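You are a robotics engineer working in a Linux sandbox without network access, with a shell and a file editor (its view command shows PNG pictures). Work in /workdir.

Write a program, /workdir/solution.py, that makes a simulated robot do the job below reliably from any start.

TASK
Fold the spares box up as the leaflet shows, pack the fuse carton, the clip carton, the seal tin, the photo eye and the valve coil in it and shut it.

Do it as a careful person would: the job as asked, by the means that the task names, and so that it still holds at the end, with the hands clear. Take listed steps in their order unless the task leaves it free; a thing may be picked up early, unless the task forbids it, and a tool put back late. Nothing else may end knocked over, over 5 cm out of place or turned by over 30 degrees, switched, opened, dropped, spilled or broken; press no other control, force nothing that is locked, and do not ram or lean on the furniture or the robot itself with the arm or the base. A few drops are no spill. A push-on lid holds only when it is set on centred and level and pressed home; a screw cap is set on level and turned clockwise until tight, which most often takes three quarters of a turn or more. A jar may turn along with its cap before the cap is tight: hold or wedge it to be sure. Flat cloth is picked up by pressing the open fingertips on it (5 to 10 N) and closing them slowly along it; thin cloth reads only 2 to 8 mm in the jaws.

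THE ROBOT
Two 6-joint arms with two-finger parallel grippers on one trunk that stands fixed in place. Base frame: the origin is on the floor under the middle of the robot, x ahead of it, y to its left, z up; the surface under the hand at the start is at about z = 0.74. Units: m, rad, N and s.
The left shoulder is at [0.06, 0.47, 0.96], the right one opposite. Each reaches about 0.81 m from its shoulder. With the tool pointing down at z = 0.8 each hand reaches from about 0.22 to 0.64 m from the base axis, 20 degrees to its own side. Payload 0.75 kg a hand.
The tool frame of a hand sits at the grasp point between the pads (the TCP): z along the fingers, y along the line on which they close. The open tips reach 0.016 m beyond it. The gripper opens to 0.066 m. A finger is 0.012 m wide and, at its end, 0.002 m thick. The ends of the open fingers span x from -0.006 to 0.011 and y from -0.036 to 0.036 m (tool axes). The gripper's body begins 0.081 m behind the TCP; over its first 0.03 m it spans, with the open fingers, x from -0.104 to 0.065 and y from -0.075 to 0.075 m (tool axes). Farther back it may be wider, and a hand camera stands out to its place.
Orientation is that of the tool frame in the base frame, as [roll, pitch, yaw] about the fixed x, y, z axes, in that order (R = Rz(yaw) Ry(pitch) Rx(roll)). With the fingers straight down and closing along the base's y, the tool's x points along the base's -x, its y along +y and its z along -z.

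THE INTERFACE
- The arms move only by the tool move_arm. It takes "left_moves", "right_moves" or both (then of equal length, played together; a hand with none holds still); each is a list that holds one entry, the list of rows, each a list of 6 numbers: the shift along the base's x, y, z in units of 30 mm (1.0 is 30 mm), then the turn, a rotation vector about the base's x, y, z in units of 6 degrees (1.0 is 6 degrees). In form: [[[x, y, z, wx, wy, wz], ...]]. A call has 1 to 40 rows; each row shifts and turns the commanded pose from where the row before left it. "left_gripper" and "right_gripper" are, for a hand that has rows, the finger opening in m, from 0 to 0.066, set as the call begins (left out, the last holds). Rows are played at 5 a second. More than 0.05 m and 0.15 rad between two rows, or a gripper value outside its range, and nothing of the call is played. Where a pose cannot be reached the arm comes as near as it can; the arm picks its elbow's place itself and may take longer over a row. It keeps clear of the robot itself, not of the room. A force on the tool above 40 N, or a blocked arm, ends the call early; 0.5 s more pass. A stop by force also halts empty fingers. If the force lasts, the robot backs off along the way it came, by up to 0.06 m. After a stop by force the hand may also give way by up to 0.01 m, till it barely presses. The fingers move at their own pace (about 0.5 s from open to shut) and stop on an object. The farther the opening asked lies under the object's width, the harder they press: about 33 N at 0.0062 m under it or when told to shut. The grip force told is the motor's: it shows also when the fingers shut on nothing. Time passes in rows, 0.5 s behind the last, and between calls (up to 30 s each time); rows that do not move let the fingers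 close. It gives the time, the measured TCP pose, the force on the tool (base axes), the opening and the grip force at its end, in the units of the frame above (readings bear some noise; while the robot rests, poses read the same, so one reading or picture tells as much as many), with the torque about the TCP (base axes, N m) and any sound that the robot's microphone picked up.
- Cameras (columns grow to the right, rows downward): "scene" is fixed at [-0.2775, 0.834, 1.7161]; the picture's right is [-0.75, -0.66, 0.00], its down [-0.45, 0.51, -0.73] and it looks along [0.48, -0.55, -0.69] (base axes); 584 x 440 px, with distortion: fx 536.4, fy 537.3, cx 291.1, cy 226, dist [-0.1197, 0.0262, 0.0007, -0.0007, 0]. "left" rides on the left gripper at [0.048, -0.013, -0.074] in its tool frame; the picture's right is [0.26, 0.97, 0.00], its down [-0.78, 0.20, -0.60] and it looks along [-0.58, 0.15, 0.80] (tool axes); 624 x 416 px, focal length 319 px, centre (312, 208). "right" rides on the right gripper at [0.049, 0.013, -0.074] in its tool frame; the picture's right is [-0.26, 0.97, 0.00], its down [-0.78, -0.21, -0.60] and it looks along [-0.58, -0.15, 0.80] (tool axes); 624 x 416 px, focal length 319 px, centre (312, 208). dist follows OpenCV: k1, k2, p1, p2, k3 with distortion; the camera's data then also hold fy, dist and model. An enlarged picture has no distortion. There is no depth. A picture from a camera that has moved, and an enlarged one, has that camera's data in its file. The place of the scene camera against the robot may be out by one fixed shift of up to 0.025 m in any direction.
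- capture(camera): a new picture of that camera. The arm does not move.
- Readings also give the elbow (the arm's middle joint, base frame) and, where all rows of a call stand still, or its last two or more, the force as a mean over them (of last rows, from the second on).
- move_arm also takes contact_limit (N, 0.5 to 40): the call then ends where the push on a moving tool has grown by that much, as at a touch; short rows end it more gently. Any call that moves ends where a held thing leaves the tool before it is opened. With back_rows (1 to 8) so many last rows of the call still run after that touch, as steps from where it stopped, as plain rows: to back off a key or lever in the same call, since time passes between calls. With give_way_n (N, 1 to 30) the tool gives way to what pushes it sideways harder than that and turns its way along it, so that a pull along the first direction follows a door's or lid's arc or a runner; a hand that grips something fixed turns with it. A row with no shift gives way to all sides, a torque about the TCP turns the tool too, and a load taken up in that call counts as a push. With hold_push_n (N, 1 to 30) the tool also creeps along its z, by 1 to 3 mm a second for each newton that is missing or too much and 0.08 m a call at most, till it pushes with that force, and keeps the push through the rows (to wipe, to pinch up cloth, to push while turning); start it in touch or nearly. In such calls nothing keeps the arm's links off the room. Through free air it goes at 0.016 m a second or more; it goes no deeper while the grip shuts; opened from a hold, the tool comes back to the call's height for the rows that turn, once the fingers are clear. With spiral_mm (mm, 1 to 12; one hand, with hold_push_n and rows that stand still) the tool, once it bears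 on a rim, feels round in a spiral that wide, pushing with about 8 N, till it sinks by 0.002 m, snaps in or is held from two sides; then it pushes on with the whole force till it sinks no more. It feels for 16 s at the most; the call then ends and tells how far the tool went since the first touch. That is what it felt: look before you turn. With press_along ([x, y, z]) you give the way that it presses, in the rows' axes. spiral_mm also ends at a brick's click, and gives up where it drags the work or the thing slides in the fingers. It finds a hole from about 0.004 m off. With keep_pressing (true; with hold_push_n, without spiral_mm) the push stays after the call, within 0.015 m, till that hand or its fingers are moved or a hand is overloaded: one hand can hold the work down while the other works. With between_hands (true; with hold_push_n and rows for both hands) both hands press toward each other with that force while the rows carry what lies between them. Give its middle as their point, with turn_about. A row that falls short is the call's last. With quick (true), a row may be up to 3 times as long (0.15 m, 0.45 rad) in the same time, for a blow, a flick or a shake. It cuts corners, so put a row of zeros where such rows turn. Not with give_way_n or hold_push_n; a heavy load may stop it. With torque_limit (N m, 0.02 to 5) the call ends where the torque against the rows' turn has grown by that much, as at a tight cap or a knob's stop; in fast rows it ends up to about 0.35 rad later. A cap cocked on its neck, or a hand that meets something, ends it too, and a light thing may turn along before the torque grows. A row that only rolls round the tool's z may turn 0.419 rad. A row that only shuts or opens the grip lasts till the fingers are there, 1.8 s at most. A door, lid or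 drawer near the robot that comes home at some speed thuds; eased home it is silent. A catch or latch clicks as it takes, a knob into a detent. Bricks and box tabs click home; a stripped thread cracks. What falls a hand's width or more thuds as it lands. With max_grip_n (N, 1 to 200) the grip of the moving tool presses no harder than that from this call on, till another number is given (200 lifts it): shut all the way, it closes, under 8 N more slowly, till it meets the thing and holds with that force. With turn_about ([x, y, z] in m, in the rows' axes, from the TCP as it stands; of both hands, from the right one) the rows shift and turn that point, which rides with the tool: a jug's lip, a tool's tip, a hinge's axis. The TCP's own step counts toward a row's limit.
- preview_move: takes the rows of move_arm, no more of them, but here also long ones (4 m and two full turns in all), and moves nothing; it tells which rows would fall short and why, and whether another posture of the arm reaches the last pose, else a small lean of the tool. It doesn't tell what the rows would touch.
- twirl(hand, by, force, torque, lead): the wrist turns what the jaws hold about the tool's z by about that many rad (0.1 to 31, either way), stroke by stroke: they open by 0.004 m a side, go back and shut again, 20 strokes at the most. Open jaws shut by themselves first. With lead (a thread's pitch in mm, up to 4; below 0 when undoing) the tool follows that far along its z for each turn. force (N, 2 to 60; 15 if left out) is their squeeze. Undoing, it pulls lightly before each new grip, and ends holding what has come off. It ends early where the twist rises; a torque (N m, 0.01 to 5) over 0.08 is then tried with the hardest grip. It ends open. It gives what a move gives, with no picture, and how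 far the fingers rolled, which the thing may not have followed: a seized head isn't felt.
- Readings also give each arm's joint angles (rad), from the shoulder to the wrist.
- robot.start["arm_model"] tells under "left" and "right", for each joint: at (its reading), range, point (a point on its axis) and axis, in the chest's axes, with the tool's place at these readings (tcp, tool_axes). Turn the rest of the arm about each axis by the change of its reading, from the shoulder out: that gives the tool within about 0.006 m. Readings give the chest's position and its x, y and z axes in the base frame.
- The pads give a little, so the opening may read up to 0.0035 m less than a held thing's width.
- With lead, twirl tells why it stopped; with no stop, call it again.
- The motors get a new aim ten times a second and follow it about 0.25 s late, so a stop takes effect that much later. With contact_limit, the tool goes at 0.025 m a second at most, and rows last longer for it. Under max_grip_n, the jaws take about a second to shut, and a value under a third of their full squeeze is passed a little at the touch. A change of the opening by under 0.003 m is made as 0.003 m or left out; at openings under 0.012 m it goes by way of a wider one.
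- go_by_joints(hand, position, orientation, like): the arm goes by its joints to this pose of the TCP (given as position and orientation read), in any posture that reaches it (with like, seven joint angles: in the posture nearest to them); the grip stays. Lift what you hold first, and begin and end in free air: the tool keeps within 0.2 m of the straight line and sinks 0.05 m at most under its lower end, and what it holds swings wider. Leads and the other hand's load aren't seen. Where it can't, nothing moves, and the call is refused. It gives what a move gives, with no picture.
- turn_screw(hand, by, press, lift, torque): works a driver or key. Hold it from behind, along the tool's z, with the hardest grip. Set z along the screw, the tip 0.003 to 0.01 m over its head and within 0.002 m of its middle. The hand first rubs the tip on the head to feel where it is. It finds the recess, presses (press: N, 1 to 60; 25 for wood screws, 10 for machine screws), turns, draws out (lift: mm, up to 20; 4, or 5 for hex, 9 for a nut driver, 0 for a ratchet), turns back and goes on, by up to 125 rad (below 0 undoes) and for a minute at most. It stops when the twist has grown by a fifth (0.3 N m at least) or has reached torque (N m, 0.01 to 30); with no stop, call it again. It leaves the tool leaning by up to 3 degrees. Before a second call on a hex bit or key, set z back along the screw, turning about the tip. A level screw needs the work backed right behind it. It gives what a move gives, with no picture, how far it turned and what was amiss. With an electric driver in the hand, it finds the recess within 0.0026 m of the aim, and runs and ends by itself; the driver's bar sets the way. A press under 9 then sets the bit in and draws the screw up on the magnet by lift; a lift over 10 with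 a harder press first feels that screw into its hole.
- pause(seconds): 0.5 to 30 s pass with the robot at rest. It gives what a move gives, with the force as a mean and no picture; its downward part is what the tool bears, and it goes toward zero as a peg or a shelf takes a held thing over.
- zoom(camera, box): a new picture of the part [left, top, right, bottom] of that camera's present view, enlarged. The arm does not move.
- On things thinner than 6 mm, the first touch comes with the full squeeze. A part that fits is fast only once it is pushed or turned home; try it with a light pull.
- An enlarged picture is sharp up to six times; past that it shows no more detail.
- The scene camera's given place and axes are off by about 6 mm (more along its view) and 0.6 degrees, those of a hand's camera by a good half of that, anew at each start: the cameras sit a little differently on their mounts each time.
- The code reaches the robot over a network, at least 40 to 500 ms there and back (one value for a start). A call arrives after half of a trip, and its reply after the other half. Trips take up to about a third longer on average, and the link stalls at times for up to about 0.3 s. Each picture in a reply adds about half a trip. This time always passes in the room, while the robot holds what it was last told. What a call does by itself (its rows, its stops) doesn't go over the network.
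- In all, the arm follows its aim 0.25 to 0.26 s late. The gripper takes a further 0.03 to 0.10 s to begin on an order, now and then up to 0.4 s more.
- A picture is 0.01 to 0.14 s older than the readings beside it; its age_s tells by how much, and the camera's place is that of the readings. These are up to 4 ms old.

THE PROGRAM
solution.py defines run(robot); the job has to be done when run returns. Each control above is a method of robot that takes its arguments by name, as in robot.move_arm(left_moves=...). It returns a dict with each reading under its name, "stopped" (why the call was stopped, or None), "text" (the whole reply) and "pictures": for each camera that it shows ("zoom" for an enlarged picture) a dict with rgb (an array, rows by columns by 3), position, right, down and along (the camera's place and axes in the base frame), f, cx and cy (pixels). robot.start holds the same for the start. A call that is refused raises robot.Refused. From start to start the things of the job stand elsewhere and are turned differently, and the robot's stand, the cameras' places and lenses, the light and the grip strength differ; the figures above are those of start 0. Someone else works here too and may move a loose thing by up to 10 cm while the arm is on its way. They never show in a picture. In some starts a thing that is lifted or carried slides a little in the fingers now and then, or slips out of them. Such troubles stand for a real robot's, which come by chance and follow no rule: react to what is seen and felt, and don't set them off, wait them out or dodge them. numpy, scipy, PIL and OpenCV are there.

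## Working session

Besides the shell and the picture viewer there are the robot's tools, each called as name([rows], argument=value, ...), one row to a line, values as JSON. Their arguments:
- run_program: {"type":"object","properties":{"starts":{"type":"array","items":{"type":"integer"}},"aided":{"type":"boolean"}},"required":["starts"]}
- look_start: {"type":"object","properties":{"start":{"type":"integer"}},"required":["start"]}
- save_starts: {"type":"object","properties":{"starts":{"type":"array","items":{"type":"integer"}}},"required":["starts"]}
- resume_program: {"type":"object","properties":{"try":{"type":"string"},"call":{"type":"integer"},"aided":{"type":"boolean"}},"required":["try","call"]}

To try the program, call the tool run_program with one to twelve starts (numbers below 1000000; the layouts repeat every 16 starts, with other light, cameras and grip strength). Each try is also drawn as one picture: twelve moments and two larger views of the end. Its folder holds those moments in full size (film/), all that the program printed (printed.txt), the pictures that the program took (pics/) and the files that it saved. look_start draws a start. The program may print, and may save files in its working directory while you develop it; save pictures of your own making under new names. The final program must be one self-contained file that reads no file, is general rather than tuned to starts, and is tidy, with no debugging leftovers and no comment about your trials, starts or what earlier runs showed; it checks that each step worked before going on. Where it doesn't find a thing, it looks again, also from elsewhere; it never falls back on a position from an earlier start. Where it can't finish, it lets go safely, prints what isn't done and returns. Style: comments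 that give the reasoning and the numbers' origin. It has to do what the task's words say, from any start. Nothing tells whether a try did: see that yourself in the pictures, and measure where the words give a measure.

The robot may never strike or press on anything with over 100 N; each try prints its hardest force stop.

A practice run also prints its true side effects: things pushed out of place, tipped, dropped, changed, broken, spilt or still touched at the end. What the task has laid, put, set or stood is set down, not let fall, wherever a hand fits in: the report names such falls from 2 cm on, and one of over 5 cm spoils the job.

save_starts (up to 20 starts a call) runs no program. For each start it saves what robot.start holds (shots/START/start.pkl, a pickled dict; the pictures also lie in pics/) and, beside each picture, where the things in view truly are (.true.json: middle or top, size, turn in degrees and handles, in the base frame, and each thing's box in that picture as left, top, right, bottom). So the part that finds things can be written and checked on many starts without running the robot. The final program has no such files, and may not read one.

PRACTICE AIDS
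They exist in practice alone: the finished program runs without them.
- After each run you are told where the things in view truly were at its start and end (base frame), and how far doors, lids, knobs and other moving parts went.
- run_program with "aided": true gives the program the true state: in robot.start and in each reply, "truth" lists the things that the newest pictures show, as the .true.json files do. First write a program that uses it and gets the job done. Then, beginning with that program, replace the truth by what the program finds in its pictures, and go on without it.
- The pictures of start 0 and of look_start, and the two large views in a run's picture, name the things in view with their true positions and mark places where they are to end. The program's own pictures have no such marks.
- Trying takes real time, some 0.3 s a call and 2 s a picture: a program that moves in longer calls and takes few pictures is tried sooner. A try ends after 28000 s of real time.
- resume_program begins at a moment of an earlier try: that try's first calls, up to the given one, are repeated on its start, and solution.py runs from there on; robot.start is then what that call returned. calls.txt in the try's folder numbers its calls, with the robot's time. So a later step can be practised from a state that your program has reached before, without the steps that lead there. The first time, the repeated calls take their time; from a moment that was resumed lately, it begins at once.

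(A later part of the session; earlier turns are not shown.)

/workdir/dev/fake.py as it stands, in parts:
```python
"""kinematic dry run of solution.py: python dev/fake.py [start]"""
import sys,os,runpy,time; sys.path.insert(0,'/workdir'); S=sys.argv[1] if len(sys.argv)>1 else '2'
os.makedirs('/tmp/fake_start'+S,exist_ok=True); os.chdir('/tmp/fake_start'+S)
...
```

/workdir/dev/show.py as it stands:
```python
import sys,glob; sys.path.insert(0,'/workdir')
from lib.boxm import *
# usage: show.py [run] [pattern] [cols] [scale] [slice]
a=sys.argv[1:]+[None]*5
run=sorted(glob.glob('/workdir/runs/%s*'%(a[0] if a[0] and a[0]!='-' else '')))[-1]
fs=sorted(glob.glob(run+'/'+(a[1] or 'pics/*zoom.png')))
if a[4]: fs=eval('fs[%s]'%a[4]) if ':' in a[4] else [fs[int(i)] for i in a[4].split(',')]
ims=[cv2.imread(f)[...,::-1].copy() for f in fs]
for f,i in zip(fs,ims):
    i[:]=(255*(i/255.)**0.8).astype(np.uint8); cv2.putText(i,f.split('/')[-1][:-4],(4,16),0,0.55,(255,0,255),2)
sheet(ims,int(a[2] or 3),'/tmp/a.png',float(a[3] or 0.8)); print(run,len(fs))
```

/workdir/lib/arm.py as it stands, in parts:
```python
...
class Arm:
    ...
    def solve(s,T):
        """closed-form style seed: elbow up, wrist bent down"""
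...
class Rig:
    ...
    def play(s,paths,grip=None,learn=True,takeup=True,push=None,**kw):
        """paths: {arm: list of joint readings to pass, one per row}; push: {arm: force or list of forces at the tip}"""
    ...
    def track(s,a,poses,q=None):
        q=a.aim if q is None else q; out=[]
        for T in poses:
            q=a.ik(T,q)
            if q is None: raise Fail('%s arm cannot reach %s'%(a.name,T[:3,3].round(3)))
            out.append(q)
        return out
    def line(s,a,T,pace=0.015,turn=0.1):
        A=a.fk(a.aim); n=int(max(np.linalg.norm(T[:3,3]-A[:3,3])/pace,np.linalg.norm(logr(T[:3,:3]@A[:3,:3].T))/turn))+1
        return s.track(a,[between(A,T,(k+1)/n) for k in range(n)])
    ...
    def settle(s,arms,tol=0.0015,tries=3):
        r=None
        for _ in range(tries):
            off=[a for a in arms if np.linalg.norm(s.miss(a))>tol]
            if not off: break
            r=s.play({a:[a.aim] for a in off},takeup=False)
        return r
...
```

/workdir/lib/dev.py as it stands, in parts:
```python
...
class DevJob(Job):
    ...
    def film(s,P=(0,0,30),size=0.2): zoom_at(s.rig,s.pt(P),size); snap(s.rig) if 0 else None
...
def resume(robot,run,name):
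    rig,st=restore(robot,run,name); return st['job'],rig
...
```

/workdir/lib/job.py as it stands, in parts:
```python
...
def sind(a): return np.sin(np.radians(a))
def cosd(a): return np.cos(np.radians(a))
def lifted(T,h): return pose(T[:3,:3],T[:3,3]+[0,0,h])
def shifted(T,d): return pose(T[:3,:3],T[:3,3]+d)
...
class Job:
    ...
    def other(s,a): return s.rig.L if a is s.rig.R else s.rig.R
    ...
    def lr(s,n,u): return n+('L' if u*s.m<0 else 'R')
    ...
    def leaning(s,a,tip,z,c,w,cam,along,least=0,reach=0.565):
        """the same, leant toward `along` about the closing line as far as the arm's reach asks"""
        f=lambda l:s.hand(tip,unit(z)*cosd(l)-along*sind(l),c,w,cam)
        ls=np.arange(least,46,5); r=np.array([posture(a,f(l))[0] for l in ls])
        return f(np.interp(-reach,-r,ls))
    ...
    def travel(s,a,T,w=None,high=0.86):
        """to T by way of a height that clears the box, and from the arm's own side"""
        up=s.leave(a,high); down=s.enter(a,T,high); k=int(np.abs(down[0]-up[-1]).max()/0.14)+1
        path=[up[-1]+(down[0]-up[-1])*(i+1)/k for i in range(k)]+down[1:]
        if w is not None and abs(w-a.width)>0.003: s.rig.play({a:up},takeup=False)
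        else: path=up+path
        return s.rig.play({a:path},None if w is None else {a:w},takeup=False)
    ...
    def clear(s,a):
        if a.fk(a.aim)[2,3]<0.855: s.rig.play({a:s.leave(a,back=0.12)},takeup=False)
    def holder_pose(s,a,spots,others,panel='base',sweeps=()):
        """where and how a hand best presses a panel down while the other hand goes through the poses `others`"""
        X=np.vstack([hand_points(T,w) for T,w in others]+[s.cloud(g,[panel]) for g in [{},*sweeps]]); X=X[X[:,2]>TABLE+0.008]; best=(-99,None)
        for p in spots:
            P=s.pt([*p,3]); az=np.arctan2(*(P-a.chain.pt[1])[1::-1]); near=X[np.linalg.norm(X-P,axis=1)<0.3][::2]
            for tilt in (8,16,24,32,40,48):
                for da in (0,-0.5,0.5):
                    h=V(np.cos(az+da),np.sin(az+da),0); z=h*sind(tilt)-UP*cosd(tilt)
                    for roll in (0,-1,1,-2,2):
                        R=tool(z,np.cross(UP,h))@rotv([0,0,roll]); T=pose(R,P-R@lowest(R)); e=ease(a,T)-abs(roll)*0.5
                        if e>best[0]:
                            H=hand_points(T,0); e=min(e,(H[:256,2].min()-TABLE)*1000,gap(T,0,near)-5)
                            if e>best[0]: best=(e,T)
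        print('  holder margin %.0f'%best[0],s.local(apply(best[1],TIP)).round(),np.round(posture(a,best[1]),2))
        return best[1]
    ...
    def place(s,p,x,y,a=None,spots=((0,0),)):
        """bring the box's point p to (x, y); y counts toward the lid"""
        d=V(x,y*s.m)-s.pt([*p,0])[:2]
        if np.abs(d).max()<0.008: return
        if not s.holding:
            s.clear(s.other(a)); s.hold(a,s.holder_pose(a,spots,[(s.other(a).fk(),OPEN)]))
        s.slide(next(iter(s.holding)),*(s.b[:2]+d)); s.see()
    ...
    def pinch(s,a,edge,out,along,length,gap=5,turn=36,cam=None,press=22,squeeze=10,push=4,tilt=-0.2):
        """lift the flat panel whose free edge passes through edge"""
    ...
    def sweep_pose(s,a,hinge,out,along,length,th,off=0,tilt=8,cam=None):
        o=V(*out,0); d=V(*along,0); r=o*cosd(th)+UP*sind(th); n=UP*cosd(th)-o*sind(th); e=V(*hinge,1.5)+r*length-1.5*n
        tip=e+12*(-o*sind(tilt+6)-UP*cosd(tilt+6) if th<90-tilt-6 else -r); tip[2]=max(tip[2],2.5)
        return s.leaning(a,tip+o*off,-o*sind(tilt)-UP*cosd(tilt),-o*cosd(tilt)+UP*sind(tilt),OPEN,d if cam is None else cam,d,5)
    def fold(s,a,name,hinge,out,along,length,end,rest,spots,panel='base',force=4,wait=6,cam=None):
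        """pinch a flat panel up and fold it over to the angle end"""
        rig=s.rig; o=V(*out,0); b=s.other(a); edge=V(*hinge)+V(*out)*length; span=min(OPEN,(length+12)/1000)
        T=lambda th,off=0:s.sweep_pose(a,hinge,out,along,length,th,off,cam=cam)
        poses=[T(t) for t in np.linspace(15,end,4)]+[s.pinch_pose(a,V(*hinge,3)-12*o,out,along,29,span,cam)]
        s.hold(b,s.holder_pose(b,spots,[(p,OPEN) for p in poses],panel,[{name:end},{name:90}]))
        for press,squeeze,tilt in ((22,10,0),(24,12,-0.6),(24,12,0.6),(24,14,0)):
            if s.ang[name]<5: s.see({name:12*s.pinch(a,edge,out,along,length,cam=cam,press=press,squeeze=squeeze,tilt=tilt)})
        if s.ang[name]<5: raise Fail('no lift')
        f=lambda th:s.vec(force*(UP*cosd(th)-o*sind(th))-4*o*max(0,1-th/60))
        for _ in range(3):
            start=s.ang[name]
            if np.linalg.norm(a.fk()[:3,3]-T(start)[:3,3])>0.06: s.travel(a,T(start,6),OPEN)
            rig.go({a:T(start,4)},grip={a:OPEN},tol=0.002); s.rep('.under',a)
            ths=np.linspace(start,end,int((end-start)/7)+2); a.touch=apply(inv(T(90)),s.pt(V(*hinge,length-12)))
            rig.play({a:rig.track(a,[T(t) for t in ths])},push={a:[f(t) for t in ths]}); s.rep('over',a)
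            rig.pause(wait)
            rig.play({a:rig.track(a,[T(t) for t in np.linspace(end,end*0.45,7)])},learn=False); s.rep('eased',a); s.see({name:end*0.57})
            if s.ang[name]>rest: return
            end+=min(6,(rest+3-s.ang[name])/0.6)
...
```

```bash
cd /workdir && cat > solution.py <<'E'
import sys; sys.path.insert(0,'/workdir')
from lib.dev import *
def run(robot):
    s,rig=resume(robot,'041_start2','front1')
    a=s.frontarm; b=s.lidarm; o=V(0,-1,0); d=V(-1,0,0); H=V(0,-81.6,1.5); ray=lambda t:o*cosd(t)+UP*sind(t)
    def on_inner(al,be,r): return H+53.1*ray(al)+6.8*ray(al+min(90,be*0.62))+r*ray(al+be)-1.5*ray(al+be+90)
    def roll_pose(al,be,tau,w,off=0):
        B=on_inner(al,be,39)+o*off; c=ray(180-tau)
        return s.leaning(a,B-w*c,-ray(90-tau),c,w/1000,d,d)
    def width(be,tau,slack): return (on_inner(90,be,39)[1]+83.1+slack)/cosd(tau)
    rig.play({a:rig.line(a,shifted(a.fk(a.aim),s.vec((0,-0.025,0))))}); rig.go({a:roll_pose(50,46,50,60,12)},grip={a:0.06}); s.rep('before',a)
    rig.play({a:rig.track(a,[roll_pose(t,48,50,60) for t in np.linspace(50,86,8)])}); s.rep('in',a); s.film()
    for be,tau,slack in ((60,47,4),(75,36,2),(90,23,1),(105,12,0),(120,2,0),(135,-4,0),(150,-7,0),(165,-10,1),(175,-10,2)):
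        w=width(be,tau,slack); T=roll_pose(90,be,tau,w)
        r=rig.play({a:rig.line(a,T,0.006)},{a:w/1000}); s.rep('roll %d'%be,a)
        if be in (90,135): s.film()
        if r['stopped']: break
    s.film(); s.ck('rolled')
    r=rig.play({a:[a.aim]},{a:0.0},takeup=False,push={a:s.vec((0,3,0))}); s.rep('squeeze',a); print([(k,v) for k,v in r.items() if k[:4] not in ('left','righ','ches','text','trut','pict')])
    rig.play({a:[a.aim]},{a:0.03},takeup=False); s.rep('open',a); s.clear(a); s.film(); s.see(); s.rep('clear',a); s.ck('front')
E
python dev/fake.py 2 | cut -c1-100
```

```text
before r [0, -126, 88, 0, -165, 42] w60/0 0 
in r [0, -56, 90, 0, -95, 44] w60/0 0 
roll 60 r [0, -44, 81, 0, -87, 35] w63/0 0 
roll 75 r [0, -39, 71, 0, -85, 38] w57/0 0 
roll 90 r [0, -37, 60, 0, -84, 40] w51/0 0 
roll 105 r [0, -37, 49, 0, -83, 39] w47/0 0 
roll 120 r [0, -40, 38, 0, -83, 37] w43/0 0 
roll 135 r [0, -46, 29, 0, -83, 31] w37/0 0 
roll 150 r [0, -54, 22, 0, -83, 25] w29/0 0 
roll 165 r [0, -63, 17, 0, -84, 21] w21/0 0 
roll 175 r [0, -70, 16, 0, -85, 19] w15/0 0 
CKPT fake_start2 rolled call 284 t 16.4
squeeze r [0, -78, 17] w0/0 0 
[('stopped', None), ('clock', 17.2)]
open r [0, -63, 15, 0, -92, 20] w30/0 0 
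clear r [-2, -182, 102, -7, -211, 107] w30/0 0 
CKPT fake_start2 front call 289 t 20.2
sim 20 s, 21 calls, cpu 0.2 s
```

resume_program(try="041_start2", call=268, aided=true)

```text
start 2: the program ran to its end; ended at 545 s after 12 calls; force stops 1, the hardest at 40 N; side effects: kit carton is still touched; picture: runs/043_start2/film.png
truly, at the start (base frame, m): spares box middle [0.397, -0.009, 0.741], turned 2.0 degrees; fuse carton middle [0.383, -0.287, 0.75], turned -97.0 degrees; spares box inside top [0.397, -0.008, 0.743], turned 2.0 degrees; clip carton middle [0.562, 0.375, 0.75], turned 79.0 degrees; seal tin middle [0.538, -0.311, 0.749], turned -177.0 degrees; photo eye middle [0.584, -0.224, 0.75], turned 178.0 degrees; valve coil middle [0.451, 0.382, 0.751], turned 46.0 degrees; spares box left front ear middle [0.279, -0.122, 0.741], turned to -0.0 degrees (shut 90.0, open 0.0); spares box wall top middle [0.403, -0.147, 0.741], turned to -0.0 degrees (shut 90.0, open 0.0); spares box front wall middle [0.402, -0.117, 0.741], turned to -0.0 degrees (shut 90.0, open 0.0); spares box inner wall middle [0.404, -0.177, 0.741], turned to -0.0 degrees (shut 90.0, open 0.0); spares box left back ear middle [0.27, 0.093, 0.741], turned to 0.0 degrees (shut 90.0, open 0.0); spares box left side middle [0.274, -0.014, 0.741], turned to 0.0 degrees (shut 90.0, open 0.0); spares box back wall middle [0.393, 0.099, 0.741], turned to -0.0 degrees (shut 90.0, open 0.0); spares box left lid wing middle [0.276, 0.2, 0.741], turned to 0.0 degrees (shut 90.0, open 0.0); spares box lid middle [0.388, 0.202, 0.741], turned to 0.0 degrees (shut 90.0, open 0.0)
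truly, at the end (base frame, m): spares box middle [0.378, -0.025, 0.741], turned 3.0 degrees; fuse carton middle [0.384, -0.285, 0.75], turned -97.0 degrees; spares box inside top [0.377, -0.023, 0.743], turned 3.0 degrees; clip carton middle [0.562, 0.375, 0.75], turned 79.0 degrees; seal tin middle [0.538, -0.311, 0.749], turned -177.0 degrees; photo eye middle [0.584, -0.224, 0.75], turned 178.0 degrees; valve coil middle [0.453, 0.384, 0.751], turned 43.0 degrees; spares box back wall middle [0.372, 0.084, 0.741], turned to -0.0 degrees (shut 90.0, open 0.0); spares box right back ear middle [0.444, 0.057, 0.771], turned to 90.1 degrees (shut 90.0, open 0.0); spares box left back ear middle [0.305, 0.05, 0.77], turned to 90.3 degrees (shut 90.0, open 0.0); spares box inner wall middle [0.383, -0.136, 0.816], turned to 15.0 degrees (shut 90.0, open 0.0); spares box wall top middle [0.383, -0.139, 0.787], turned to 30.4 degrees (shut 90.0, open 0.0); spares box right side middle [0.477, -0.02, 0.768], turned to 83.8 degrees (shut 90.0, open 0.0); spares box left side middle [0.279, -0.029, 0.768], turned to 86.3 degrees (shut 90.0, open 0.0); spares box front wall middle [0.382, -0.122, 0.763], turned to 52.0 degrees (shut 90.0, open 0.0); spares box lid middle [0.367, 0.186, 0.741], turned to 0.0 degrees (shut 90.0, open 0.0)
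truly, parts that move: spares box left front ear turns from 90 (shut) to 0 (open) degrees: -0 at the start, -0 to 91.3 on the way, 90 at the end; spares box wall top turns from 90 (shut) to 0 (open) degrees: -0 at the start, -0 to 51.9 on the way, 30.4 at the end; spares box front wall turns from 90 (shut) to 0 (open) degrees: -0 at the start, -0 to 90.6 on the way, 52 at the end; spares box inner wall turns from 90 (shut) to 0 (open) degrees: -0 at the start, -0 to 21.7 on the way, 15 at the end; spares box left back ear turns from 90 (shut) to 0 (open) degrees: 0 at the start, 0 to 90.4 on the way, 90.3 at the end; spares box left side turns from 90 (shut) to 0 (open) degrees: 0 at the start, 0 to 86.3 on the way, 86.3 at the end; spares box back wall turns from 90 (shut) to 0 (open) degrees: -0 at the start, -0 to -0 on the way, -0 at the end; spares box left lid wing turns from 90 (shut) to 0 (open) degrees: 0 at the start, 0 to 0 on the way, 0 at the end
before r [-5, -122, 87, -5, -161, 42] w60/0 [1, 1, 1] front=40 top=28 inner=15
in r [8, -58, 99, 7, -95, 54] w59/0 [-5, -8, 17] front=74 top=30 B=(376, -27, 741, 3, 0)
STOPPED stopped in row 4 (right hand): the force on the tool passed its limit at 40 N (the readings are from after the stop); the commanded pose is now the measured one
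roll 60 r [7, -41, 104, 8, -80, 58] w60/0 [-2, -2, 2] front=88 top=26 inner=12 B=(378, -25, 741, 3, 0)
CKPT 043_start2 rolled call 275 t 540.7
squeeze r [6, -45, 102, 7, -63, 80] w28/33 [-4, -6, 22] fearL=91 fearR=92 front=91 top=28 inner=3
[('stopped', None), ('clock', 542.1), ('stops so far', '1, the hardest at 40 N')]
open r [5, -49, 90, 7, -68, 67] w30/0 [0, 0, 9] fearL=90 fearR=90 front=82 top=52 inner=22
clear r [0, -175, 121, -5, -194, 98] w30/0 0 sideL=86 front=52 top=30 inner=15
CKPT 043_start2 front call 280 t None
```

```bash
cd /workdir && python - <<'E'
s=open('solution.py').read()
s=s.replace("rig.play({a:rig.line(a,shifted(a.fk(a.aim),s.vec((0,-0.025,0))))}); rig.go({a:roll_pose(50,46,50,60,12)},grip={a:0.06})","s.travel(a,roll_pose(50,46,50,60,14),0.06,high=0.88); rig.settle([a])")
open('solution.py','w').write(s)
E
python dev/fake.py 2 | grep -E '!!|Err|sim|Fail'
```

```text
sim 22 s, 21 calls, cpu 0.2 s
```

resume_program(try="041_start2", call=268, aided=true)

```text
start 2: the program ran to its end; ended at 561 s after 25 calls; force stops 0; side effects: kit carton is still touched; picture: runs/044_start2/film.png
truly, at the start (base frame, m): spares box middle [0.397, -0.009, 0.741], turned 2.0 degrees; fuse carton middle [0.383, -0.287, 0.75], turned -97.0 degrees; spares box inside top [0.397, -0.008, 0.743], turned 2.0 degrees; clip carton middle [0.562, 0.375, 0.75], turned 79.0 degrees; seal tin middle [0.538, -0.311, 0.749], turned -177.0 degrees; photo eye middle [0.584, -0.224, 0.75], turned 178.0 degrees; valve coil middle [0.451, 0.382, 0.751], turned 46.0 degrees; spares box left front ear middle [0.279, -0.122, 0.741], turned to -0.0 degrees (shut 90.0, open 0.0); spares box wall top middle [0.403, -0.147, 0.741], turned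 to -0.0 degrees (shut 90.0, open 0.0); spares box front wall middle [0.402, -0.117, 0.741], turned to -0.0 degrees (shut 90.0, open 0.0); spares box inner wall middle [0.404, -0.177, 0.741], turned to -0.0 degrees (shut 90.0, open 0.0); spares box left back ear middle [0.27, 0.093, 0.741], turned to 0.0 degrees (shut 90.0, open 0.0); spares box left side middle [0.274, -0.014, 0.741], turned to 0.0 degrees (shut 90.0, open 0.0); spares box back wall middle [0.393, 0.099, 0.741], turned to -0.0 degrees (shut 90.0, open 0.0); spares box left lid wing middle [0.276, 0.2, 0.741], turned to 0.0 degrees (shut 90.0, open 0.0); spares box lid middle [0.388, 0.202, 0.741], turned to 0.0 degrees (shut 90.0, open 0.0)
truly, at the end (base frame, m): spares box middle [0.374, -0.029, 0.741], turned 2.0 degrees; fuse carton middle [0.384, -0.285, 0.75], turned -97.0 degrees; spares box inside top [0.374, -0.028, 0.743], turned 2.0 degrees; clip carton middle [0.562, 0.375, 0.75], turned 79.0 degrees; seal tin middle [0.538, -0.311, 0.749], turned -177.0 degrees; photo eye middle [0.584, -0.224, 0.75], turned 178.0 degrees; valve coil middle [0.453, 0.384, 0.751], turned 43.0 degrees; spares box back wall middle [0.37, 0.079, 0.742], turned to 0.0 degrees (shut 90.0, open 0.0); spares box right back ear middle [0.44, 0.051, 0.77], turned to 90.1 degrees (shut 90.0, open 0.0); spares box left back ear middle [0.303, 0.046, 0.769], turned to 90.3 degrees (shut 90.0, open 0.0); spares box wall top middle [0.378, -0.142, 0.787], turned to 55.9 degrees (shut 90.0, open 0.0); spares box right side middle [0.472, -0.026, 0.768], turned to 86.0 degrees (shut 90.0, open 0.0); spares box left side middle [0.276, -0.033, 0.768], turned to 87.4 degrees (shut 90.0, open 0.0); spares box inner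 wall middle [0.377, -0.119, 0.804], turned to 40.1 degrees (shut 90.0, open 0.0); spares box front wall middle [0.378, -0.127, 0.763], turned to 52.4 degrees (shut 90.0, open 0.0); spares box lid middle [0.367, 0.182, 0.742], turned to -0.0 degrees (shut 90.0, open 0.0)
truly, parts that move: spares box left front ear turns from 90 (shut) to 0 (open) degrees: -0 at the start, -0 to 93.6 on the way, 89.5 at the end; spares box wall top turns from 90 (shut) to 0 (open) degrees: -0 at the start, -0 to 98 on the way, 55.9 at the end; spares box front wall turns from 90 (shut) to 0 (open) degrees: -0 at the start, -0 to 90.6 on the way, 52.4 at the end; spares box inner wall turns from 90 (shut) to 0 (open) degrees: -0 at the start, -0 to 79.5 on the way, 40.1 at the end; spares box left back ear turns from 90 (shut) to 0 (open) degrees: 0 at the start, 0 to 90.4 on the way, 90.3 at the end; spares box left side turns from 90 (shut) to 0 (open) degrees: 0 at the start, 0 to 87.4 on the way, 87.4 at the end; spares box back wall turns from 90 (shut) to 0 (open) degrees: -0 at the start, -0 to -0 on the way, 0 at the end; spares box left lid wing turns from 90 (shut) to 0 (open) degrees: 0 at the start, 0 to 0 on the way, 0 at the end
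before r [1, -128, 88, 0, -167, 42] w60/0 [4, 2, -4] B=(374, -29, 741, 2, 0)
in r [1, -59, 88, 1, -97, 42] w60/0 [-2, -3, 3] front=83 top=35 inner=17
roll 60 r [1, -44, 81, 1, -87, 35] w63/0 [-4, -3, 3] fearR=92 front=90 top=40 inner=20
roll 75 r [1, -39, 71, 1, -84, 38] w56/0 [0, -2, -2] fearL=91 fearR=94 top=49 inner=24
roll 90 r [1, -38, 61, 1, -85, 41] w51/0 [-3, -4, 4] fearL=92 fearR=96 front=91 top=58 inner=28
roll 105 r [2, -36, 52, 2, -83, 42] w47/0 [-4, -6, 5] sideR=86 fearL=93 top=65 inner=36
roll 120 r [1, -41, 39, 2, -83, 38] w42/0 [-3, -5, 5] sideR=88 fearL=94 fearR=94 top=81 inner=37
roll 135 r [-1, -48, 28, -1, -85, 31] w37/0 [-2, -4, 4] sideR=90 fearL=92 fearR=92 front=90 top=96 inner=40
STOPPED stopped in row 3 (right hand): the held thing left the tool; the commanded pose is now the measured one
roll 150 r [0, -55, 22, 0, -84, 26] w29/3 [-5, -7, 6] fearL=91 fearR=91 top=98 inner=52 B=(375, -29, 741, 2, 0)
roll 165 r [1, -59, 22, 1, -83, 26] w24/17 [-6, -9, 12] top=97 inner=61 B=(375, -28, 741, 2, 0)
roll 175 r [1, -61, 22, 1, -83, 26] w22/26 [-1, 2, 20] fearL=92 fearR=92 top=89 inner=72
CKPT 044_start2 rolled call 288 t 556.1
squeeze r [0, -63, 22, 0, -83, 25] w20/28 [-1, -3, 20] top=84 inner=80
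[('stopped', None), ('clock', 557.0)]
open r [-6, -59, 8, -5, -90, 14] w31/3 [4, 7, 7] fearL=90 fearR=90 front=89 top=88 inner=76
clear r [-2, -187, 95, -8, -216, 101] w30/0 0 sideR=86 front=52 top=56 inner=40 B=(374, -29, 741, 2, 0)
CKPT 044_start2 front call 293 t None
```

```bash
cd /workdir
cp solution.py /tmp/roll.py; cat > solution.py <<'E'
import sys; sys.path.insert(0,'/workdir')
from lib.dev import *
def run(robot):
    s,rig=resume(robot,'044_start2','rolled')
    a=s.frontarm; b=s.lidarm
    for k in range(5):
        T=shifted(a.fk(),s.vec((0,-0.001,0.002))); r=rig.play({a:rig.line(a,T)},{a:0.0},learn=False); s.rep('squeeze',a); print([(k,v) for k,v in r.items() if k[:4] not in ('left','righ','ches','text','trut','pict')])
        if a.width<0.012: break
    s.film()
    rig.play({a:[a.aim]},{a:0.03},takeup=False); s.rep('open',a); s.clear(a); s.film(); s.see(); s.rep('clear',a); s.ck('front')
E
python dev/fake.py 2 | grep -E '!!|Err|sim|Fail'
```

```text
sim 4 s, 6 calls, cpu 0.1 s
```

resume_program(try="044_start2", call=288, aided=true)

```text
start 2: the program ran to its end; ended at 563 s after 7 calls; force stops 0; side effects: kit carton is still touched; picture: runs/045_start2/film.png
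truly, at the start (base frame, m): spares box middle [0.397, -0.009, 0.741], turned 2.0 degrees; fuse carton middle [0.383, -0.287, 0.75], turned -97.0 degrees; spares box inside top [0.397, -0.008, 0.743], turned 2.0 degrees; clip carton middle [0.562, 0.375, 0.75], turned 79.0 degrees; seal tin middle [0.538, -0.311, 0.749], turned -177.0 degrees; photo eye middle [0.584, -0.224, 0.75], turned 178.0 degrees; valve coil middle [0.451, 0.382, 0.751], turned 46.0 degrees; spares box left front ear middle [0.279, -0.122, 0.741], turned to -0.0 degrees (shut 90.0, open 0.0); spares box wall top middle [0.403, -0.147, 0.741], turned to -0.0 degrees (shut 90.0, open 0.0); spares box front wall middle [0.402, -0.117, 0.741], turned to -0.0 degrees (shut 90.0, open 0.0); spares box inner wall middle [0.404, -0.177, 0.741], turned to -0.0 degrees (shut 90.0, open 0.0); spares box left back ear middle [0.27, 0.093, 0.741], turned to 0.0 degrees (shut 90.0, open 0.0); spares box left side middle [0.274, -0.014, 0.741], turned to 0.0 degrees (shut 90.0, open 0.0); spares box back wall middle [0.393, 0.099, 0.741], turned to -0.0 degrees (shut 90.0, open 0.0); spares box left lid wing middle [0.276, 0.2, 0.741], turned to 0.0 degrees (shut 90.0, open 0.0); spares box lid middle [0.388, 0.202, 0.741], turned to 0.0 degrees (shut 90.0, open 0.0)
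truly, at the end (base frame, m): spares box middle [0.375, -0.028, 0.741], turned 2.0 degrees; fuse carton middle [0.384, -0.285, 0.75], turned -97.0 degrees; spares box inside top [0.375, -0.026, 0.743], turned 2.0 degrees; clip carton middle [0.562, 0.375, 0.75], turned 79.0 degrees; seal tin middle [0.538, -0.311, 0.749], turned -177.0 degrees; photo eye middle [0.584, -0.224, 0.75], turned 178.0 degrees; valve coil middle [0.453, 0.384, 0.751], turned 43.0 degrees; spares box back wall middle [0.371, 0.08, 0.742], turned to 0.0 degrees (shut 90.0, open 0.0); spares box right back ear middle [0.441, 0.053, 0.77], turned to 90.1 degrees (shut 90.0, open 0.0); spares box left back ear middle [0.304, 0.047, 0.769], turned to 90.3 degrees (shut 90.0, open 0.0); spares box wall top middle [0.379, -0.141, 0.787], turned to 55.9 degrees (shut 90.0, open 0.0); spares box right side middle [0.473, -0.024, 0.768], turned to 86.0 degrees (shut 90.0, open 0.0); spares box left side middle [0.277, -0.032, 0.768], turned to 87.4 degrees (shut 90.0, open 0.0); spares box inner wall middle [0.378, -0.114, 0.796], turned to 58.3 degrees (shut 90.0, open 0.0); spares box front wall middle [0.379, -0.126, 0.763], turned to 52.5 degrees (shut 90.0, open 0.0); spares box lid middle [0.367, 0.183, 0.742], turned to -0.0 degrees (shut 90.0, open 0.0)
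truly, parts that move: spares box left front ear turns from 90 (shut) to 0 (open) degrees: -0 at the start, -0 to 93.6 on the way, 89.5 at the end; spares box wall top turns from 90 (shut) to 0 (open) degrees: -0 at the start, -0 to 98 on the way, 55.9 at the end; spares box front wall turns from 90 (shut) to 0 (open) degrees: -0 at the start, -0 to 90.6 on the way, 52.5 at the end; spares box inner wall turns from 90 (shut) to 0 (open) degrees: -0 at the start, -0 to 110.9 on the way, 58.3 at the end; spares box left back ear turns from 90 (shut) to 0 (open) degrees: 0 at the start, 0 to 90.4 on the way, 90.3 at the end; spares box left side turns from 90 (shut) to 0 (open) degrees: 0 at the start, 0 to 87.4 on the way, 87.4 at the end; spares box back wall turns from 90 (shut) to 0 (open) degrees: -0 at the start, -0 to -0 on the way, 0 at the end; spares box left lid wing turns from 90 (shut) to 0 (open) degrees: 0 at the start, 0 to 0 on the way, 0 at the end
squeeze r [1, -67, 23, 1, -83, 25] w16/20 [4, 5, 8] top=72 inner=98
[('stopped', None), ('clock', 557.7)]
squeeze r [2, -74, 23, 2, -83, 24] w10/32 [5, 8, 6] fearL=90 fearR=90 top=69 inner=111
[('stopped', None), ('clock', 559.1)]
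open r [0, -62, 22, 0, -91, 27] w30/1 [-3, -4, 2] front=88 top=72 inner=89
clear r [-6, -184, 91, -12, -213, 96] w30/0 0 sideR=86 front=52 top=56 inner=58
CKPT 045_start2 front call 295 t None
```

```bash
cd /workdir && cat > solution.py <<'E'
import sys; sys.path.insert(0,'/workdir')
from lib.dev import *
def run(robot):
    s,rig=resume(robot,'044_start2','rolled')
    a=s.frontarm; b=s.lidarm
    def say(n,r): s.rep(n,a); print([(k,v) for k,v in r.items() if k[:4] not in ('left','righ','ches','text','trut','pict','stop','cloc')])
    for k in range(5):
        T=shifted(a.fk(),s.vec((0,-0.001,0.002))); r=rig.play({a:rig.line(a,T)},{a:0.0},learn=False); say('squeeze',r)
        if a.width<0.012: break
    s.film(); T=a.fk(a.aim)
    say('soft',rig.play({a:[a.aim]},{a:0.0},takeup=False,max_grip_n=16))
    for h in (3,6,9,12):
        say('down',rig.play({a:rig.line(a,lifted(T,-h/1000))},learn=False,max_grip_n=16))
    s.film((0,-70,20),0.12)
    rig.play({a:rig.line(a,a.fk())},learn=False)
    rig.play({a:[a.aim]},{a:0.03},takeup=False,max_grip_n=200); s.rep('open',a); s.clear(a); s.film(); s.see(); s.rep('clear',a); s.ck('front')
E
python dev/fake.py 2 | grep -E '!!|Err|sim|Fail'
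```

```text
sim 10 s, 13 calls, cpu 0.1 s
```

resume_program(try="044_start2", call=288, aided=true)

```text
start 2: the program ran to its end; ended at 569 s after 14 calls; force stops 0; side effects: kit carton is still touched; picture: runs/046_start2/film.png
truly, at the start (base frame, m): spares box middle [0.397, -0.009, 0.741], turned 2.0 degrees; fuse carton middle [0.383, -0.287, 0.75], turned -97.0 degrees; spares box inside top [0.397, -0.008, 0.743], turned 2.0 degrees; clip carton middle [0.562, 0.375, 0.75], turned 79.0 degrees; seal tin middle [0.538, -0.311, 0.749], turned -177.0 degrees; photo eye middle [0.584, -0.224, 0.75], turned 178.0 degrees; valve coil middle [0.451, 0.382, 0.751], turned 46.0 degrees; spares box left front ear middle [0.279, -0.122, 0.741], turned to -0.0 degrees (shut 90.0, open 0.0); spares box wall top middle [0.403, -0.147, 0.741], turned to -0.0 degrees (shut 90.0, open 0.0); spares box front wall middle [0.402, -0.117, 0.741], turned to -0.0 degrees (shut 90.0, open 0.0); spares box inner wall middle [0.404, -0.177, 0.741], turned to -0.0 degrees (shut 90.0, open 0.0); spares box left back ear middle [0.27, 0.093, 0.741], turned to 0.0 degrees (shut 90.0, open 0.0); spares box left side middle [0.274, -0.014, 0.741], turned to 0.0 degrees (shut 90.0, open 0.0); spares box back wall middle [0.393, 0.099, 0.741], turned to -0.0 degrees (shut 90.0, open 0.0); spares box left lid wing middle [0.276, 0.2, 0.741], turned to 0.0 degrees (shut 90.0, open 0.0); spares box lid middle [0.388, 0.202, 0.741], turned to 0.0 degrees (shut 90.0, open 0.0)
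truly, at the end (base frame, m): spares box middle [0.375, -0.028, 0.741], turned 2.0 degrees; fuse carton middle [0.384, -0.285, 0.75], turned -97.0 degrees; spares box inside top [0.375, -0.026, 0.743], turned 2.0 degrees; clip carton middle [0.562, 0.375, 0.75], turned 79.0 degrees; seal tin middle [0.538, -0.311, 0.749], turned -177.0 degrees; photo eye middle [0.584, -0.224, 0.75], turned 178.0 degrees; valve coil middle [0.453, 0.384, 0.751], turned 43.0 degrees; spares box back wall middle [0.371, 0.08, 0.742], turned to 0.0 degrees (shut 90.0, open 0.0); spares box right back ear middle [0.439, 0.053, 0.768], turned to 90.1 degrees (shut 90.0, open 0.0); spares box left back ear middle [0.305, 0.047, 0.768], turned to 90.3 degrees (shut 90.0, open 0.0); spares box right side middle [0.471, -0.024, 0.768], turned to 90.3 degrees (shut 90.0, open 0.0); spares box left side middle [0.279, -0.032, 0.768], turned to 90.4 degrees (shut 90.0, open 0.0); spares box wall top middle [0.378, -0.106, 0.795], turned to 79.9 degrees (shut 90.0, open 0.0); spares box inner wall middle [0.378, -0.103, 0.77], turned to 99.2 degrees (shut 90.0, open 0.0); spares box front wall middle [0.378, -0.11, 0.768], turned to 89.6 degrees (shut 90.0, open 0.0); spares box lid middle [0.367, 0.183, 0.742], turned to -0.0 degrees (shut 90.0, open 0.0)
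truly, parts that move: spares box left front ear turns from 90 (shut) to 0 (open) degrees: -0 at the start, -0 to 90 on the way, 89.6 at the end; spares box wall top turns from 90 (shut) to 0 (open) degrees: -0 at the start, -0 to 88.8 on the way, 79.9 at the end; spares box front wall turns from 90 (shut) to 0 (open) degrees: -0 at the start, -0 to 90.5 on the way, 89.6 at the end; spares box inner wall turns from 90 (shut) to 0 (open) degrees: -0 at the start, -0 to 110.9 on the way, 99.2 at the end; spares box left back ear turns from 90 (shut) to 0 (open) degrees: 0 at the start, 0 to 90.3 on the way, 90.3 at the end; spares box left side turns from 90 (shut) to 0 (open) degrees: 0 at the start, 0 to 90.4 on the way, 90.4 at the end; spares box back wall turns from 90 (shut) to 0 (open) degrees: -0 at the start, -0 to -0 on the way, 0 at the end; spares box left lid wing turns from 90 (shut) to 0 (open) degrees: 0 at the start, 0 to 0 on the way, 0 at the end
squeeze r [1, -67, 23, 1, -83, 25] w16/20 [4, 5, 8] sideL=90 top=72 inner=98
[]
squeeze r [2, -74, 23, 2, -83, 24] w10/32 [5, 8, 6] top=69 inner=111
[]
soft r [2, -73, 23, 2, -84, 24] w10/18 [-2, -5, 0] fearR=90 top=70 inner=110 B=(375, -28, 742, 2, 0)
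[]
down r [2, -73, 22, 2, -83, 24] w10/18 [-7, -9, 17] top=76 inner=105 B=(375, -28, 741, 2, 0)
[]
down r [2, -72, 21, 2, -83, 22] w11/16 [-1, -3, 20] top=80 inner=100 click, click
[('heard', 'click, click')]
down r [2, -73, 18, 2, -84, 20] w11/17 [-1, -4, 20] 
[]
down r [3, -73, 16, 3, -84, 18] w11/18 [-7, -10, 21] 
[]
open r [0, -62, 4, 0, -92, 9] w30/0 [2, 2, -2] fearL=90 inner=99
clear r [-2, -182, 101, -8, -211, 106] w30/0 0 
CKPT 046_start2 front call 302 t None
```

```bash
cd /workdir
python dev/show.py - 'pics/*zoom.png' 3 0.8 -3: 
```

```text
/workdir/runs/046_start2 3
```

View /tmp/a.png

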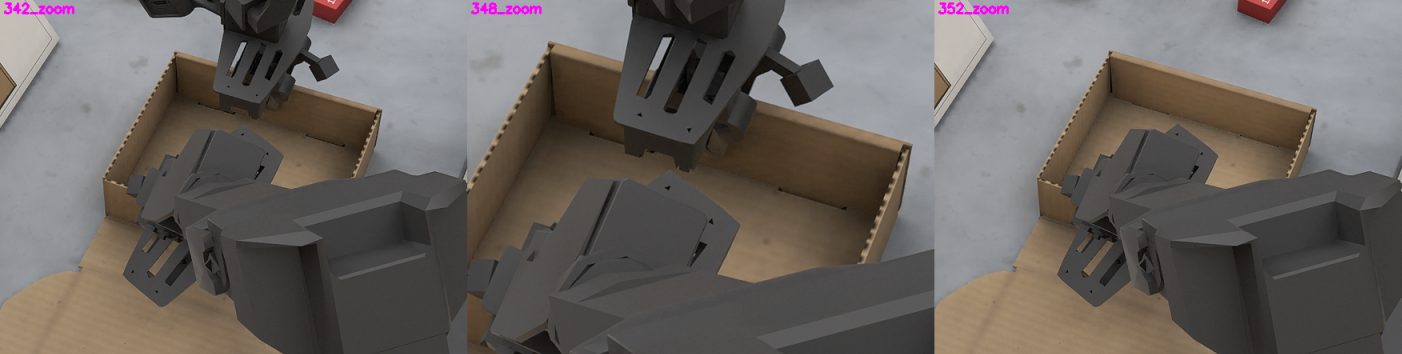

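```bash
cd /workdir && python - <<'E'
s=open('lib/job.py').read()
s+='''    def wing(s,u):
        s.place((137*u,248),0.25 if u<0 else 0.51,0.10,s.frontarm,[(0,0)]); s.clear(s.frontarm)
        s.fold(s.lidarm,s.lr('wing',u),(92*u,248),(u,0),(0,1),45,160,87,[(x*u,y) for x in (-15,5,25) for y in (165,178)],'lid'); s.clear(s.lidarm)
'''
open('lib/job.py','w').write(s)
E
cat > solution.py <<'E'
import sys; sys.path.insert(0,'/workdir')
from lib.dev import *
def run(robot):
    s,rig=resume(robot,'046_start2','front')
    s.wing(-1); s.film((0,200,0)); s.wing(1); s.film((0,200,0)); s.ck('wings')
E
python dev/fake.py 2 | cut -c1-100
```

```text
Err Fail('left arm cannot reach [0.374 0.003 0.758]') [('run', 5), ('wing', 200), ('place', 111), ('
```

```bash
cd /workdir && python - <<'E'
s=open('lib/job.py').read()
s=s.replace("""        if not s.holding:
            s.clear(s.other(a));""","""        if s.holding and (h:=next(iter(s.holding))).ik(shifted(h.fk(h.aim),[*d,0])) is None: s.clear(h)
        if not s.holding:
            s.clear(s.other(a));""")
open('lib/job.py','w').write(s)
E
python dev/fake.py 2 | cut -c1-100
```

```text
  holder margin 23 [2. 1. 3.] [ 0.52 51.4  -5.14]
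slid r [0, 0, 4] w0/0 0 
  holder margin -6 [ 15. 168.   7.] [  0.48  27.12 -86.1 ]
  !! hands -1
  !! hands -2
turn [50, 50, 50, 50, 50, 50, 50, 50] l [-80, 248, 3, -124, 248, 27] w50/0 0 
  !! hands -5
  !! hands 3
over l [4, 248, 23, -62, 248, 14] w66/0 0 
eased l [-39, 248, 41, -104, 248, 32] w66/0 0 
  !! posture right [  0.46  26.85 -91.77] [ 0.83  0.8   1.64  1.59  0.42 -2.09]
  !! posture right [  0.46  26.85 -91.77] [ 0.83  0.8   1.64  1.59  0.42 -2.09]
slid r [15, 165, 4] w0/0 0 
  !! posture right [  0.36  26.87 -91.88] [ 0.66  0.35  2.09  1.59  0.42 -2.09]
  holder margin 9 [-15. 183.   5.] [ 0.47 25.27 66.03]
turn [50, 50, 50, 50, 50, 50, 50, 50] l [124, 248, 27, 80, 248, 3] w50/0 0 
over l [62, 248, 14, -4, 248, 23] w66/0 0 
eased l [104, 248, 32, 39, 248, 41] w66/0 0 
CKPT fake_start2 wings call 373 t 137.0
sim 137 s, 71 calls, cpu 3.5 s
```

```bash
cd /workdir && sed -i 's/0.25 if u<0 else 0.51,0.10,s.frontarm/0.26 if u<0 else 0.51,0.15,s.frontarm/' lib/job.py && python dev/fake.py 2 | cut -c1-100
```

```text
  holder margin 23 [2. 1. 3.] [ 0.52 51.4  -5.14]
slid r [0, 0, 4] w0/0 0 
  holder margin -7 [ 15. 168.   7.] [  0.52  28.28 -70.39]
  !! hands -1
  !! hands -2
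turn [50, 50, 50, 50, 50, 50, 50, 50] l [-80, 248, 3, -124, 248, 27] w50/0 0 
  !! hands -5
  !! hands 3
over l [4, 248, 23, -62, 248, 14] w66/0 0 
eased l [-39, 248, 41, -104, 248, 32] w66/0 0 
slid r [15, 165, 4] w0/0 0 
  holder margin 8 [-15. 183.   5.] [ 0.51 28.63 53.16]
turn [50, 50, 50, 50, 50, 50, 50, 50] l [124, 248, 27, 80, 248, 3] w50/0 0 
over l [62, 248, 14, -4, 248, 23] w66/0 0 
eased l [104, 248, 32, 39, 248, 41] w66/0 0 
CKPT fake_start2 wings call 373 t 134.8
sim 135 s, 71 calls, cpu 3.1 s
```

```bash
cd /workdir && sed -i "s/for y in (165,178)\],'lid')/for y in (165,178)],'lid',cam=V(0,u,0))/" lib/job.py && python dev/fake.py 2 | cut -c1-100 | head -8
```

```text
  holder margin 23 [2. 1. 3.] [ 0.52 51.4  -5.14]
slid r [0, 0, 4] w0/0 0 
  holder margin 2 [ 19. 167.   4.] [  0.56  40.02 -28.  ]
turn [50, 50, 50, 50, 50, 50, 50, 50] l [-124, 248, 27, -80, 248, 3] w50/0 0 
over l [-62, 248, 14, 4, 248, 23] w66/0 0 
eased l [-104, 248, 32, -39, 248, 41] w66/0 0 
slid r [15, 165, 4] w0/0 0 
  holder margin 8 [-15. 183.   5.] [ 0.51 28.63 53.16]
```

resume_program(try="046_start2", call=302, aided=true)

```text
start 2: the program ran to its end; ended at 725 s after 79 calls; force stops 0; side effects: kit carton lid is still touched; picture: runs/047_start2/film.png
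truly, at the start (base frame, m): spares box middle [0.397, -0.009, 0.741], turned 2.0 degrees; fuse carton middle [0.383, -0.287, 0.75], turned -97.0 degrees; spares box inside top [0.397, -0.008, 0.743], turned 2.0 degrees; clip carton middle [0.562, 0.375, 0.75], turned 79.0 degrees; seal tin middle [0.538, -0.311, 0.749], turned -177.0 degrees; photo eye middle [0.584, -0.224, 0.75], turned 178.0 degrees; valve coil middle [0.451, 0.382, 0.751], turned 46.0 degrees; spares box left front ear middle [0.279, -0.122, 0.741], turned to -0.0 degrees (shut 90.0, open 0.0); spares box wall top middle [0.403, -0.147, 0.741], turned to -0.0 degrees (shut 90.0, open 0.0); spares box front wall middle [0.402, -0.117, 0.741], turned to -0.0 degrees (shut 90.0, open 0.0); spares box inner wall middle [0.404, -0.177, 0.741], turned to -0.0 degrees (shut 90.0, open 0.0); spares box left back ear middle [0.27, 0.093, 0.741], turned to 0.0 degrees (shut 90.0, open 0.0); spares box left side middle [0.274, -0.014, 0.741], turned to 0.0 degrees (shut 90.0, open 0.0); spares box back wall middle [0.393, 0.099, 0.741], turned to -0.0 degrees (shut 90.0, open 0.0); spares box left lid wing middle [0.276, 0.2, 0.741], turned to 0.0 degrees (shut 90.0, open 0.0); spares box lid middle [0.388, 0.202, 0.741], turned to 0.0 degrees (shut 90.0, open 0.0)
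truly, at the end (base frame, m): spares box middle [0.399, -0.101, 0.742], turned 9.0 degrees; fuse carton middle [0.384, -0.285, 0.75], turned -97.0 degrees; spares box inside top [0.399, -0.099, 0.743], turned 9.0 degrees; clip carton middle [0.562, 0.375, 0.75], turned 79.0 degrees; seal tin middle [0.538, -0.311, 0.749], turned -177.0 degrees; photo eye middle [0.584, -0.224, 0.75], turned 178.0 degrees; valve coil middle [0.453, 0.384, 0.751], turned 43.0 degrees; spares box lid middle [0.365, 0.108, 0.741], turned to 0.0 degrees (shut 90.0, open 0.0); spares box left lid wing middle [0.277, 0.097, 0.762], turned to 97.6 degrees (shut 90.0, open 0.0); spares box back wall middle [0.382, 0.006, 0.741], turned to -0.0 degrees (shut 90.0, open 0.0); spares box left back ear middle [0.32, -0.034, 0.768], turned to 90.2 degrees (shut 90.0, open 0.0); spares box right lid wing middle [0.454, 0.126, 0.762], turned to 95.2 degrees (shut 90.0, open 0.0); spares box right back ear middle [0.453, -0.013, 0.768], turned to 90.0 degrees (shut 90.0, open 0.0); spares box lid flap middle [0.349, 0.205, 0.742], turned to 0.2 degrees (shut 90.0, open 0.0); spares box left side middle [0.304, -0.116, 0.768], turned to 90.3 degrees (shut 90.0, open 0.0); spares box right side middle [0.494, -0.085, 0.768], turned to 90.3 degrees (shut 90.0, open 0.0)
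truly, parts that move: spares box left front ear turns from 90 (shut) to 0 (open) degrees: -0 at the start, -0 to -0 on the way, -0 at the end; spares box wall top turns from 90 (shut) to 0 (open) degrees: -0 at the start, -0 to 88.8 on the way, 79.9 at the end; spares box front wall turns from 90 (shut) to 0 (open) degrees: -0 at the start, -0 to 90.5 on the way, 89.6 at the end; spares box inner wall turns from 90 (shut) to 0 (open) degrees: -0 at the start, -0 to 110.9 on the way, 99.2 at the end; spares box left back ear turns from 90 (shut) to 0 (open) degrees: 0 at the start, 0 to 90.3 on the way, 90.2 at the end; spares box left side turns from 90 (shut) to 0 (open) degrees: 0 at the start, 0 to 90.4 on the way, 90.3 at the end; spares box back wall turns from 90 (shut) to 0 (open) degrees: -0 at the start, -0.1 to -0 on the way, -0 at the end; spares box left lid wing turns from 90 (shut) to 0 (open) degrees: 0 at the start, 0 to 165.2 on the way, 97.6 at the end
  holder margin 23 [2. 1. 3.] [ 0.52 51.4  -5.14]
slid r [-4, -4, 3] w0/26 [3, 2, 6] B=(406, -87, 741, 4, 0)
  holder margin 2 [ 19. 167.   4.] [  0.56  40.72 -27.54]
turn [58, 58, 57, 57, 57, 56, 56, 55] l [-127, 248, 26, -77, 248, 4] w55/13 [-8, 4, 29] B=(406, -87, 742, 4, 0)
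over l [-61, 248, 12, 4, 248, 22] w66/0 [-4, 2, 5] wingL=164 B=(407, -86, 742, 4, 0)
eased l [-102, 248, 31, -37, 248, 41] w66/0 [3, -4, -2] wingL=98
slid r [14, 162, 3] w0/26 [-1, 0, 9] B=(392, -109, 742, 5, 0)
  holder margin 6 [-15. 183.   5.] [ 0.51 28.32 54.03]
turn [58, 58, 57, 57, 56, 51, 42] l [126, 259, 20, 87, 258, 5] w42/12 [15, -6, 12] wingR=23 B=(397, -103, 742, 8, 0)
over l [61, 247, 15, -4, 247, 24] w66/0 [3, -1, 6] wingR=159 B=(399, -101, 742, 9, 0)
eased l [105, 248, 33, 39, 248, 42] w66/0 [-6, 4, 1] wingR=95
CKPT 047_start2 wings call 381 t 724.6
```

```bash
cd /workdir && python - <<'E'
s=open('lib/job.py').read()
s=s.replace("panel='base',force=4,wait=6,cam=None):","panel='base',force=4,wait=6,cam=None,tilt=8):")
s=s.replace("s.sweep_pose(a,hinge,out,along,length,th,off,cam=cam)","s.sweep_pose(a,hinge,out,along,length,th,off,tilt,cam)")
s=s.replace("for press,squeeze,tilt in ((22,10,0),(24,12,-0.6),(24,12,0.6),(24,14,0)):\n            if s.ang[name]<5: s.see({name:12*s.pinch(a,edge,out,along,length,cam=cam,press=press,squeeze=squeeze,tilt=tilt)})","for press,squeeze,rock in ((22,10,0),(24,12,-0.6),(24,12,0.6),(24,14,0)):\n            if s.ang[name]<5: s.see({name:12*s.pinch(a,edge,out,along,length,cam=cam,press=press,squeeze=squeeze,tilt=rock)})")
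s+='''    def flap(s):
        s.place((0,288),0.36,0.16,s.frontarm,[(0,0)]); s.clear(s.frontarm)
        s.fold(s.lidarm,'flap',(0,287.6),(0,1),(-1,0),44.4,176,102,[(x,y) for x in (-15,0,15) for y in (165,178)],'lid',tilt=25); s.clear(s.lidarm)
'''
open('lib/job.py','w').write(s)
E
cat > solution.py <<'E'
import sys; sys.path.insert(0,'/workdir')
from lib.dev import *
def run(robot):
    s,rig=resume(robot,'047_start2','wings')
    s.flap(); s.film((0,200,0)); s.ck('flap')
E
python dev/fake.py 2 | cut -c1-100
```

```text
slid r [-15, 176, 4] w0/0 0 
  holder margin 0 [-10. 166.   4.] [  0.5   29.34 -38.51]
Err Fail('right arm cannot reach [0.372 0.026 0.769]') [('run', 5), ('flap', 205), ('fold', 149), ('
```

```bash
cd /workdir && cat > /tmp/t.py <<'E'
import sys,pickle; sys.path.insert(0,'/workdir')
from lib.dev import *
rig,st,n=pickle.load(open('/workdir/runs/047_start2/wings.ckpt','rb')); s=st['job']; s.b=np.array([0.405,-0.125,0.157])
a=rig.R
T=s.holder_pose(a,[(x,y) for x in (-15,0,15) for y in (165,178)],[(s.sweep_pose(rig.L,(0,287.6),(0,1),(-1,0),44.4,t,0,25),OPEN) for t in (15,90,176)],'lid')
print(T.round(3),a.solve(T),a.solve(lifted(T,0.012)))
E
python /tmp/t.py
```

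```text
  holder margin 5 [ 20. 166.   4.] [  0.54  41.21 -19.8 ]
[[ 0.937  0.349  0.032  0.395]
 [ 0.307 -0.861  0.405  0.034]
 [ 0.169 -0.37  -0.914  0.758]
 [ 0.     0.     0.     1.   ]] [ 0.93582732  0.91772825  1.19513238  0.30351708  0.65969365 -2.78639341] [ 0.93582437  0.89407699  1.19744164  0.29521318  0.67979319 -2.7754216 ]
```

```bash
cd /workdir && python - <<'E'
s=open('lib/job.py').read()
s=s.replace("if e>best[0]: best=(e,T)","if e>best[0] and (q:=a.solve(T)) is not None and abs(q[5])<2.7: best=(e,T)")
open('lib/job.py','w').write(s)
E
python dev/fake.py 2 | cut -c1-100
```

```text
slid r [-15, 176, 4] w0/0 0 
  holder margin 0 [-19. 168.   4.] [  0.52  37.39 -21.46]
  !! hands 4
  !! hands 5
  !! hands -6
turn [49, 49, 49, 49, 49, 49, 49, 49] l [0, 320, 27, 0, 276, 3] w49/0 0 
  !! hands -4
  !! hands 2
over l [0, 255, 5, 0, 196, 33] w66/0 0 
eased l [0, 295, 33, 0, 235, 61] w66/0 0 
  !! hands 0
over l [0, 255, 2, 0, 195, 30] w66/0 0 
eased l [0, 294, 33, 0, 234, 61] w66/0 0 
CKPT fake_start2 flap call 419 t 72.3
sim 72 s, 38 calls, cpu 2.1 s
```

```bash
cd /workdir && sed -i "s/\[(x,y) for x in (-15,0,15) for y in (165,178)\],'lid',tilt=25/[(x,y) for x in (-45,-20,0,20,45) for y in (160,172)],'lid',tilt=25/; s/s.place((0,288),0.36,0.16/s.place((0,288),0.36,0.20/" lib/job.py && python dev/fake.py 2 | cut -c1-100
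```

```text
slid r [-15, 176, 4] w0/0 0 
  holder margin 3 [-24. 163.   4.] [  0.54  42.45 -18.77]
  !! hands -3
turn [49, 49, 49, 49, 49, 49, 49, 49] l [0, 320, 27, 0, 276, 3] w49/0 0 
  !! hands -1
  !! hands 3
over l [0, 255, 5, 0, 196, 33] w66/0 0 
eased l [0, 295, 33, 0, 235, 61] w66/0 0 
  !! hands 4
over l [0, 255, 2, 0, 195, 30] w66/0 0 
eased l [0, 294, 33, 0, 234, 61] w66/0 0 
CKPT fake_start2 flap call 419 t 70.5
sim 70 s, 38 calls, cpu 2.4 s
```

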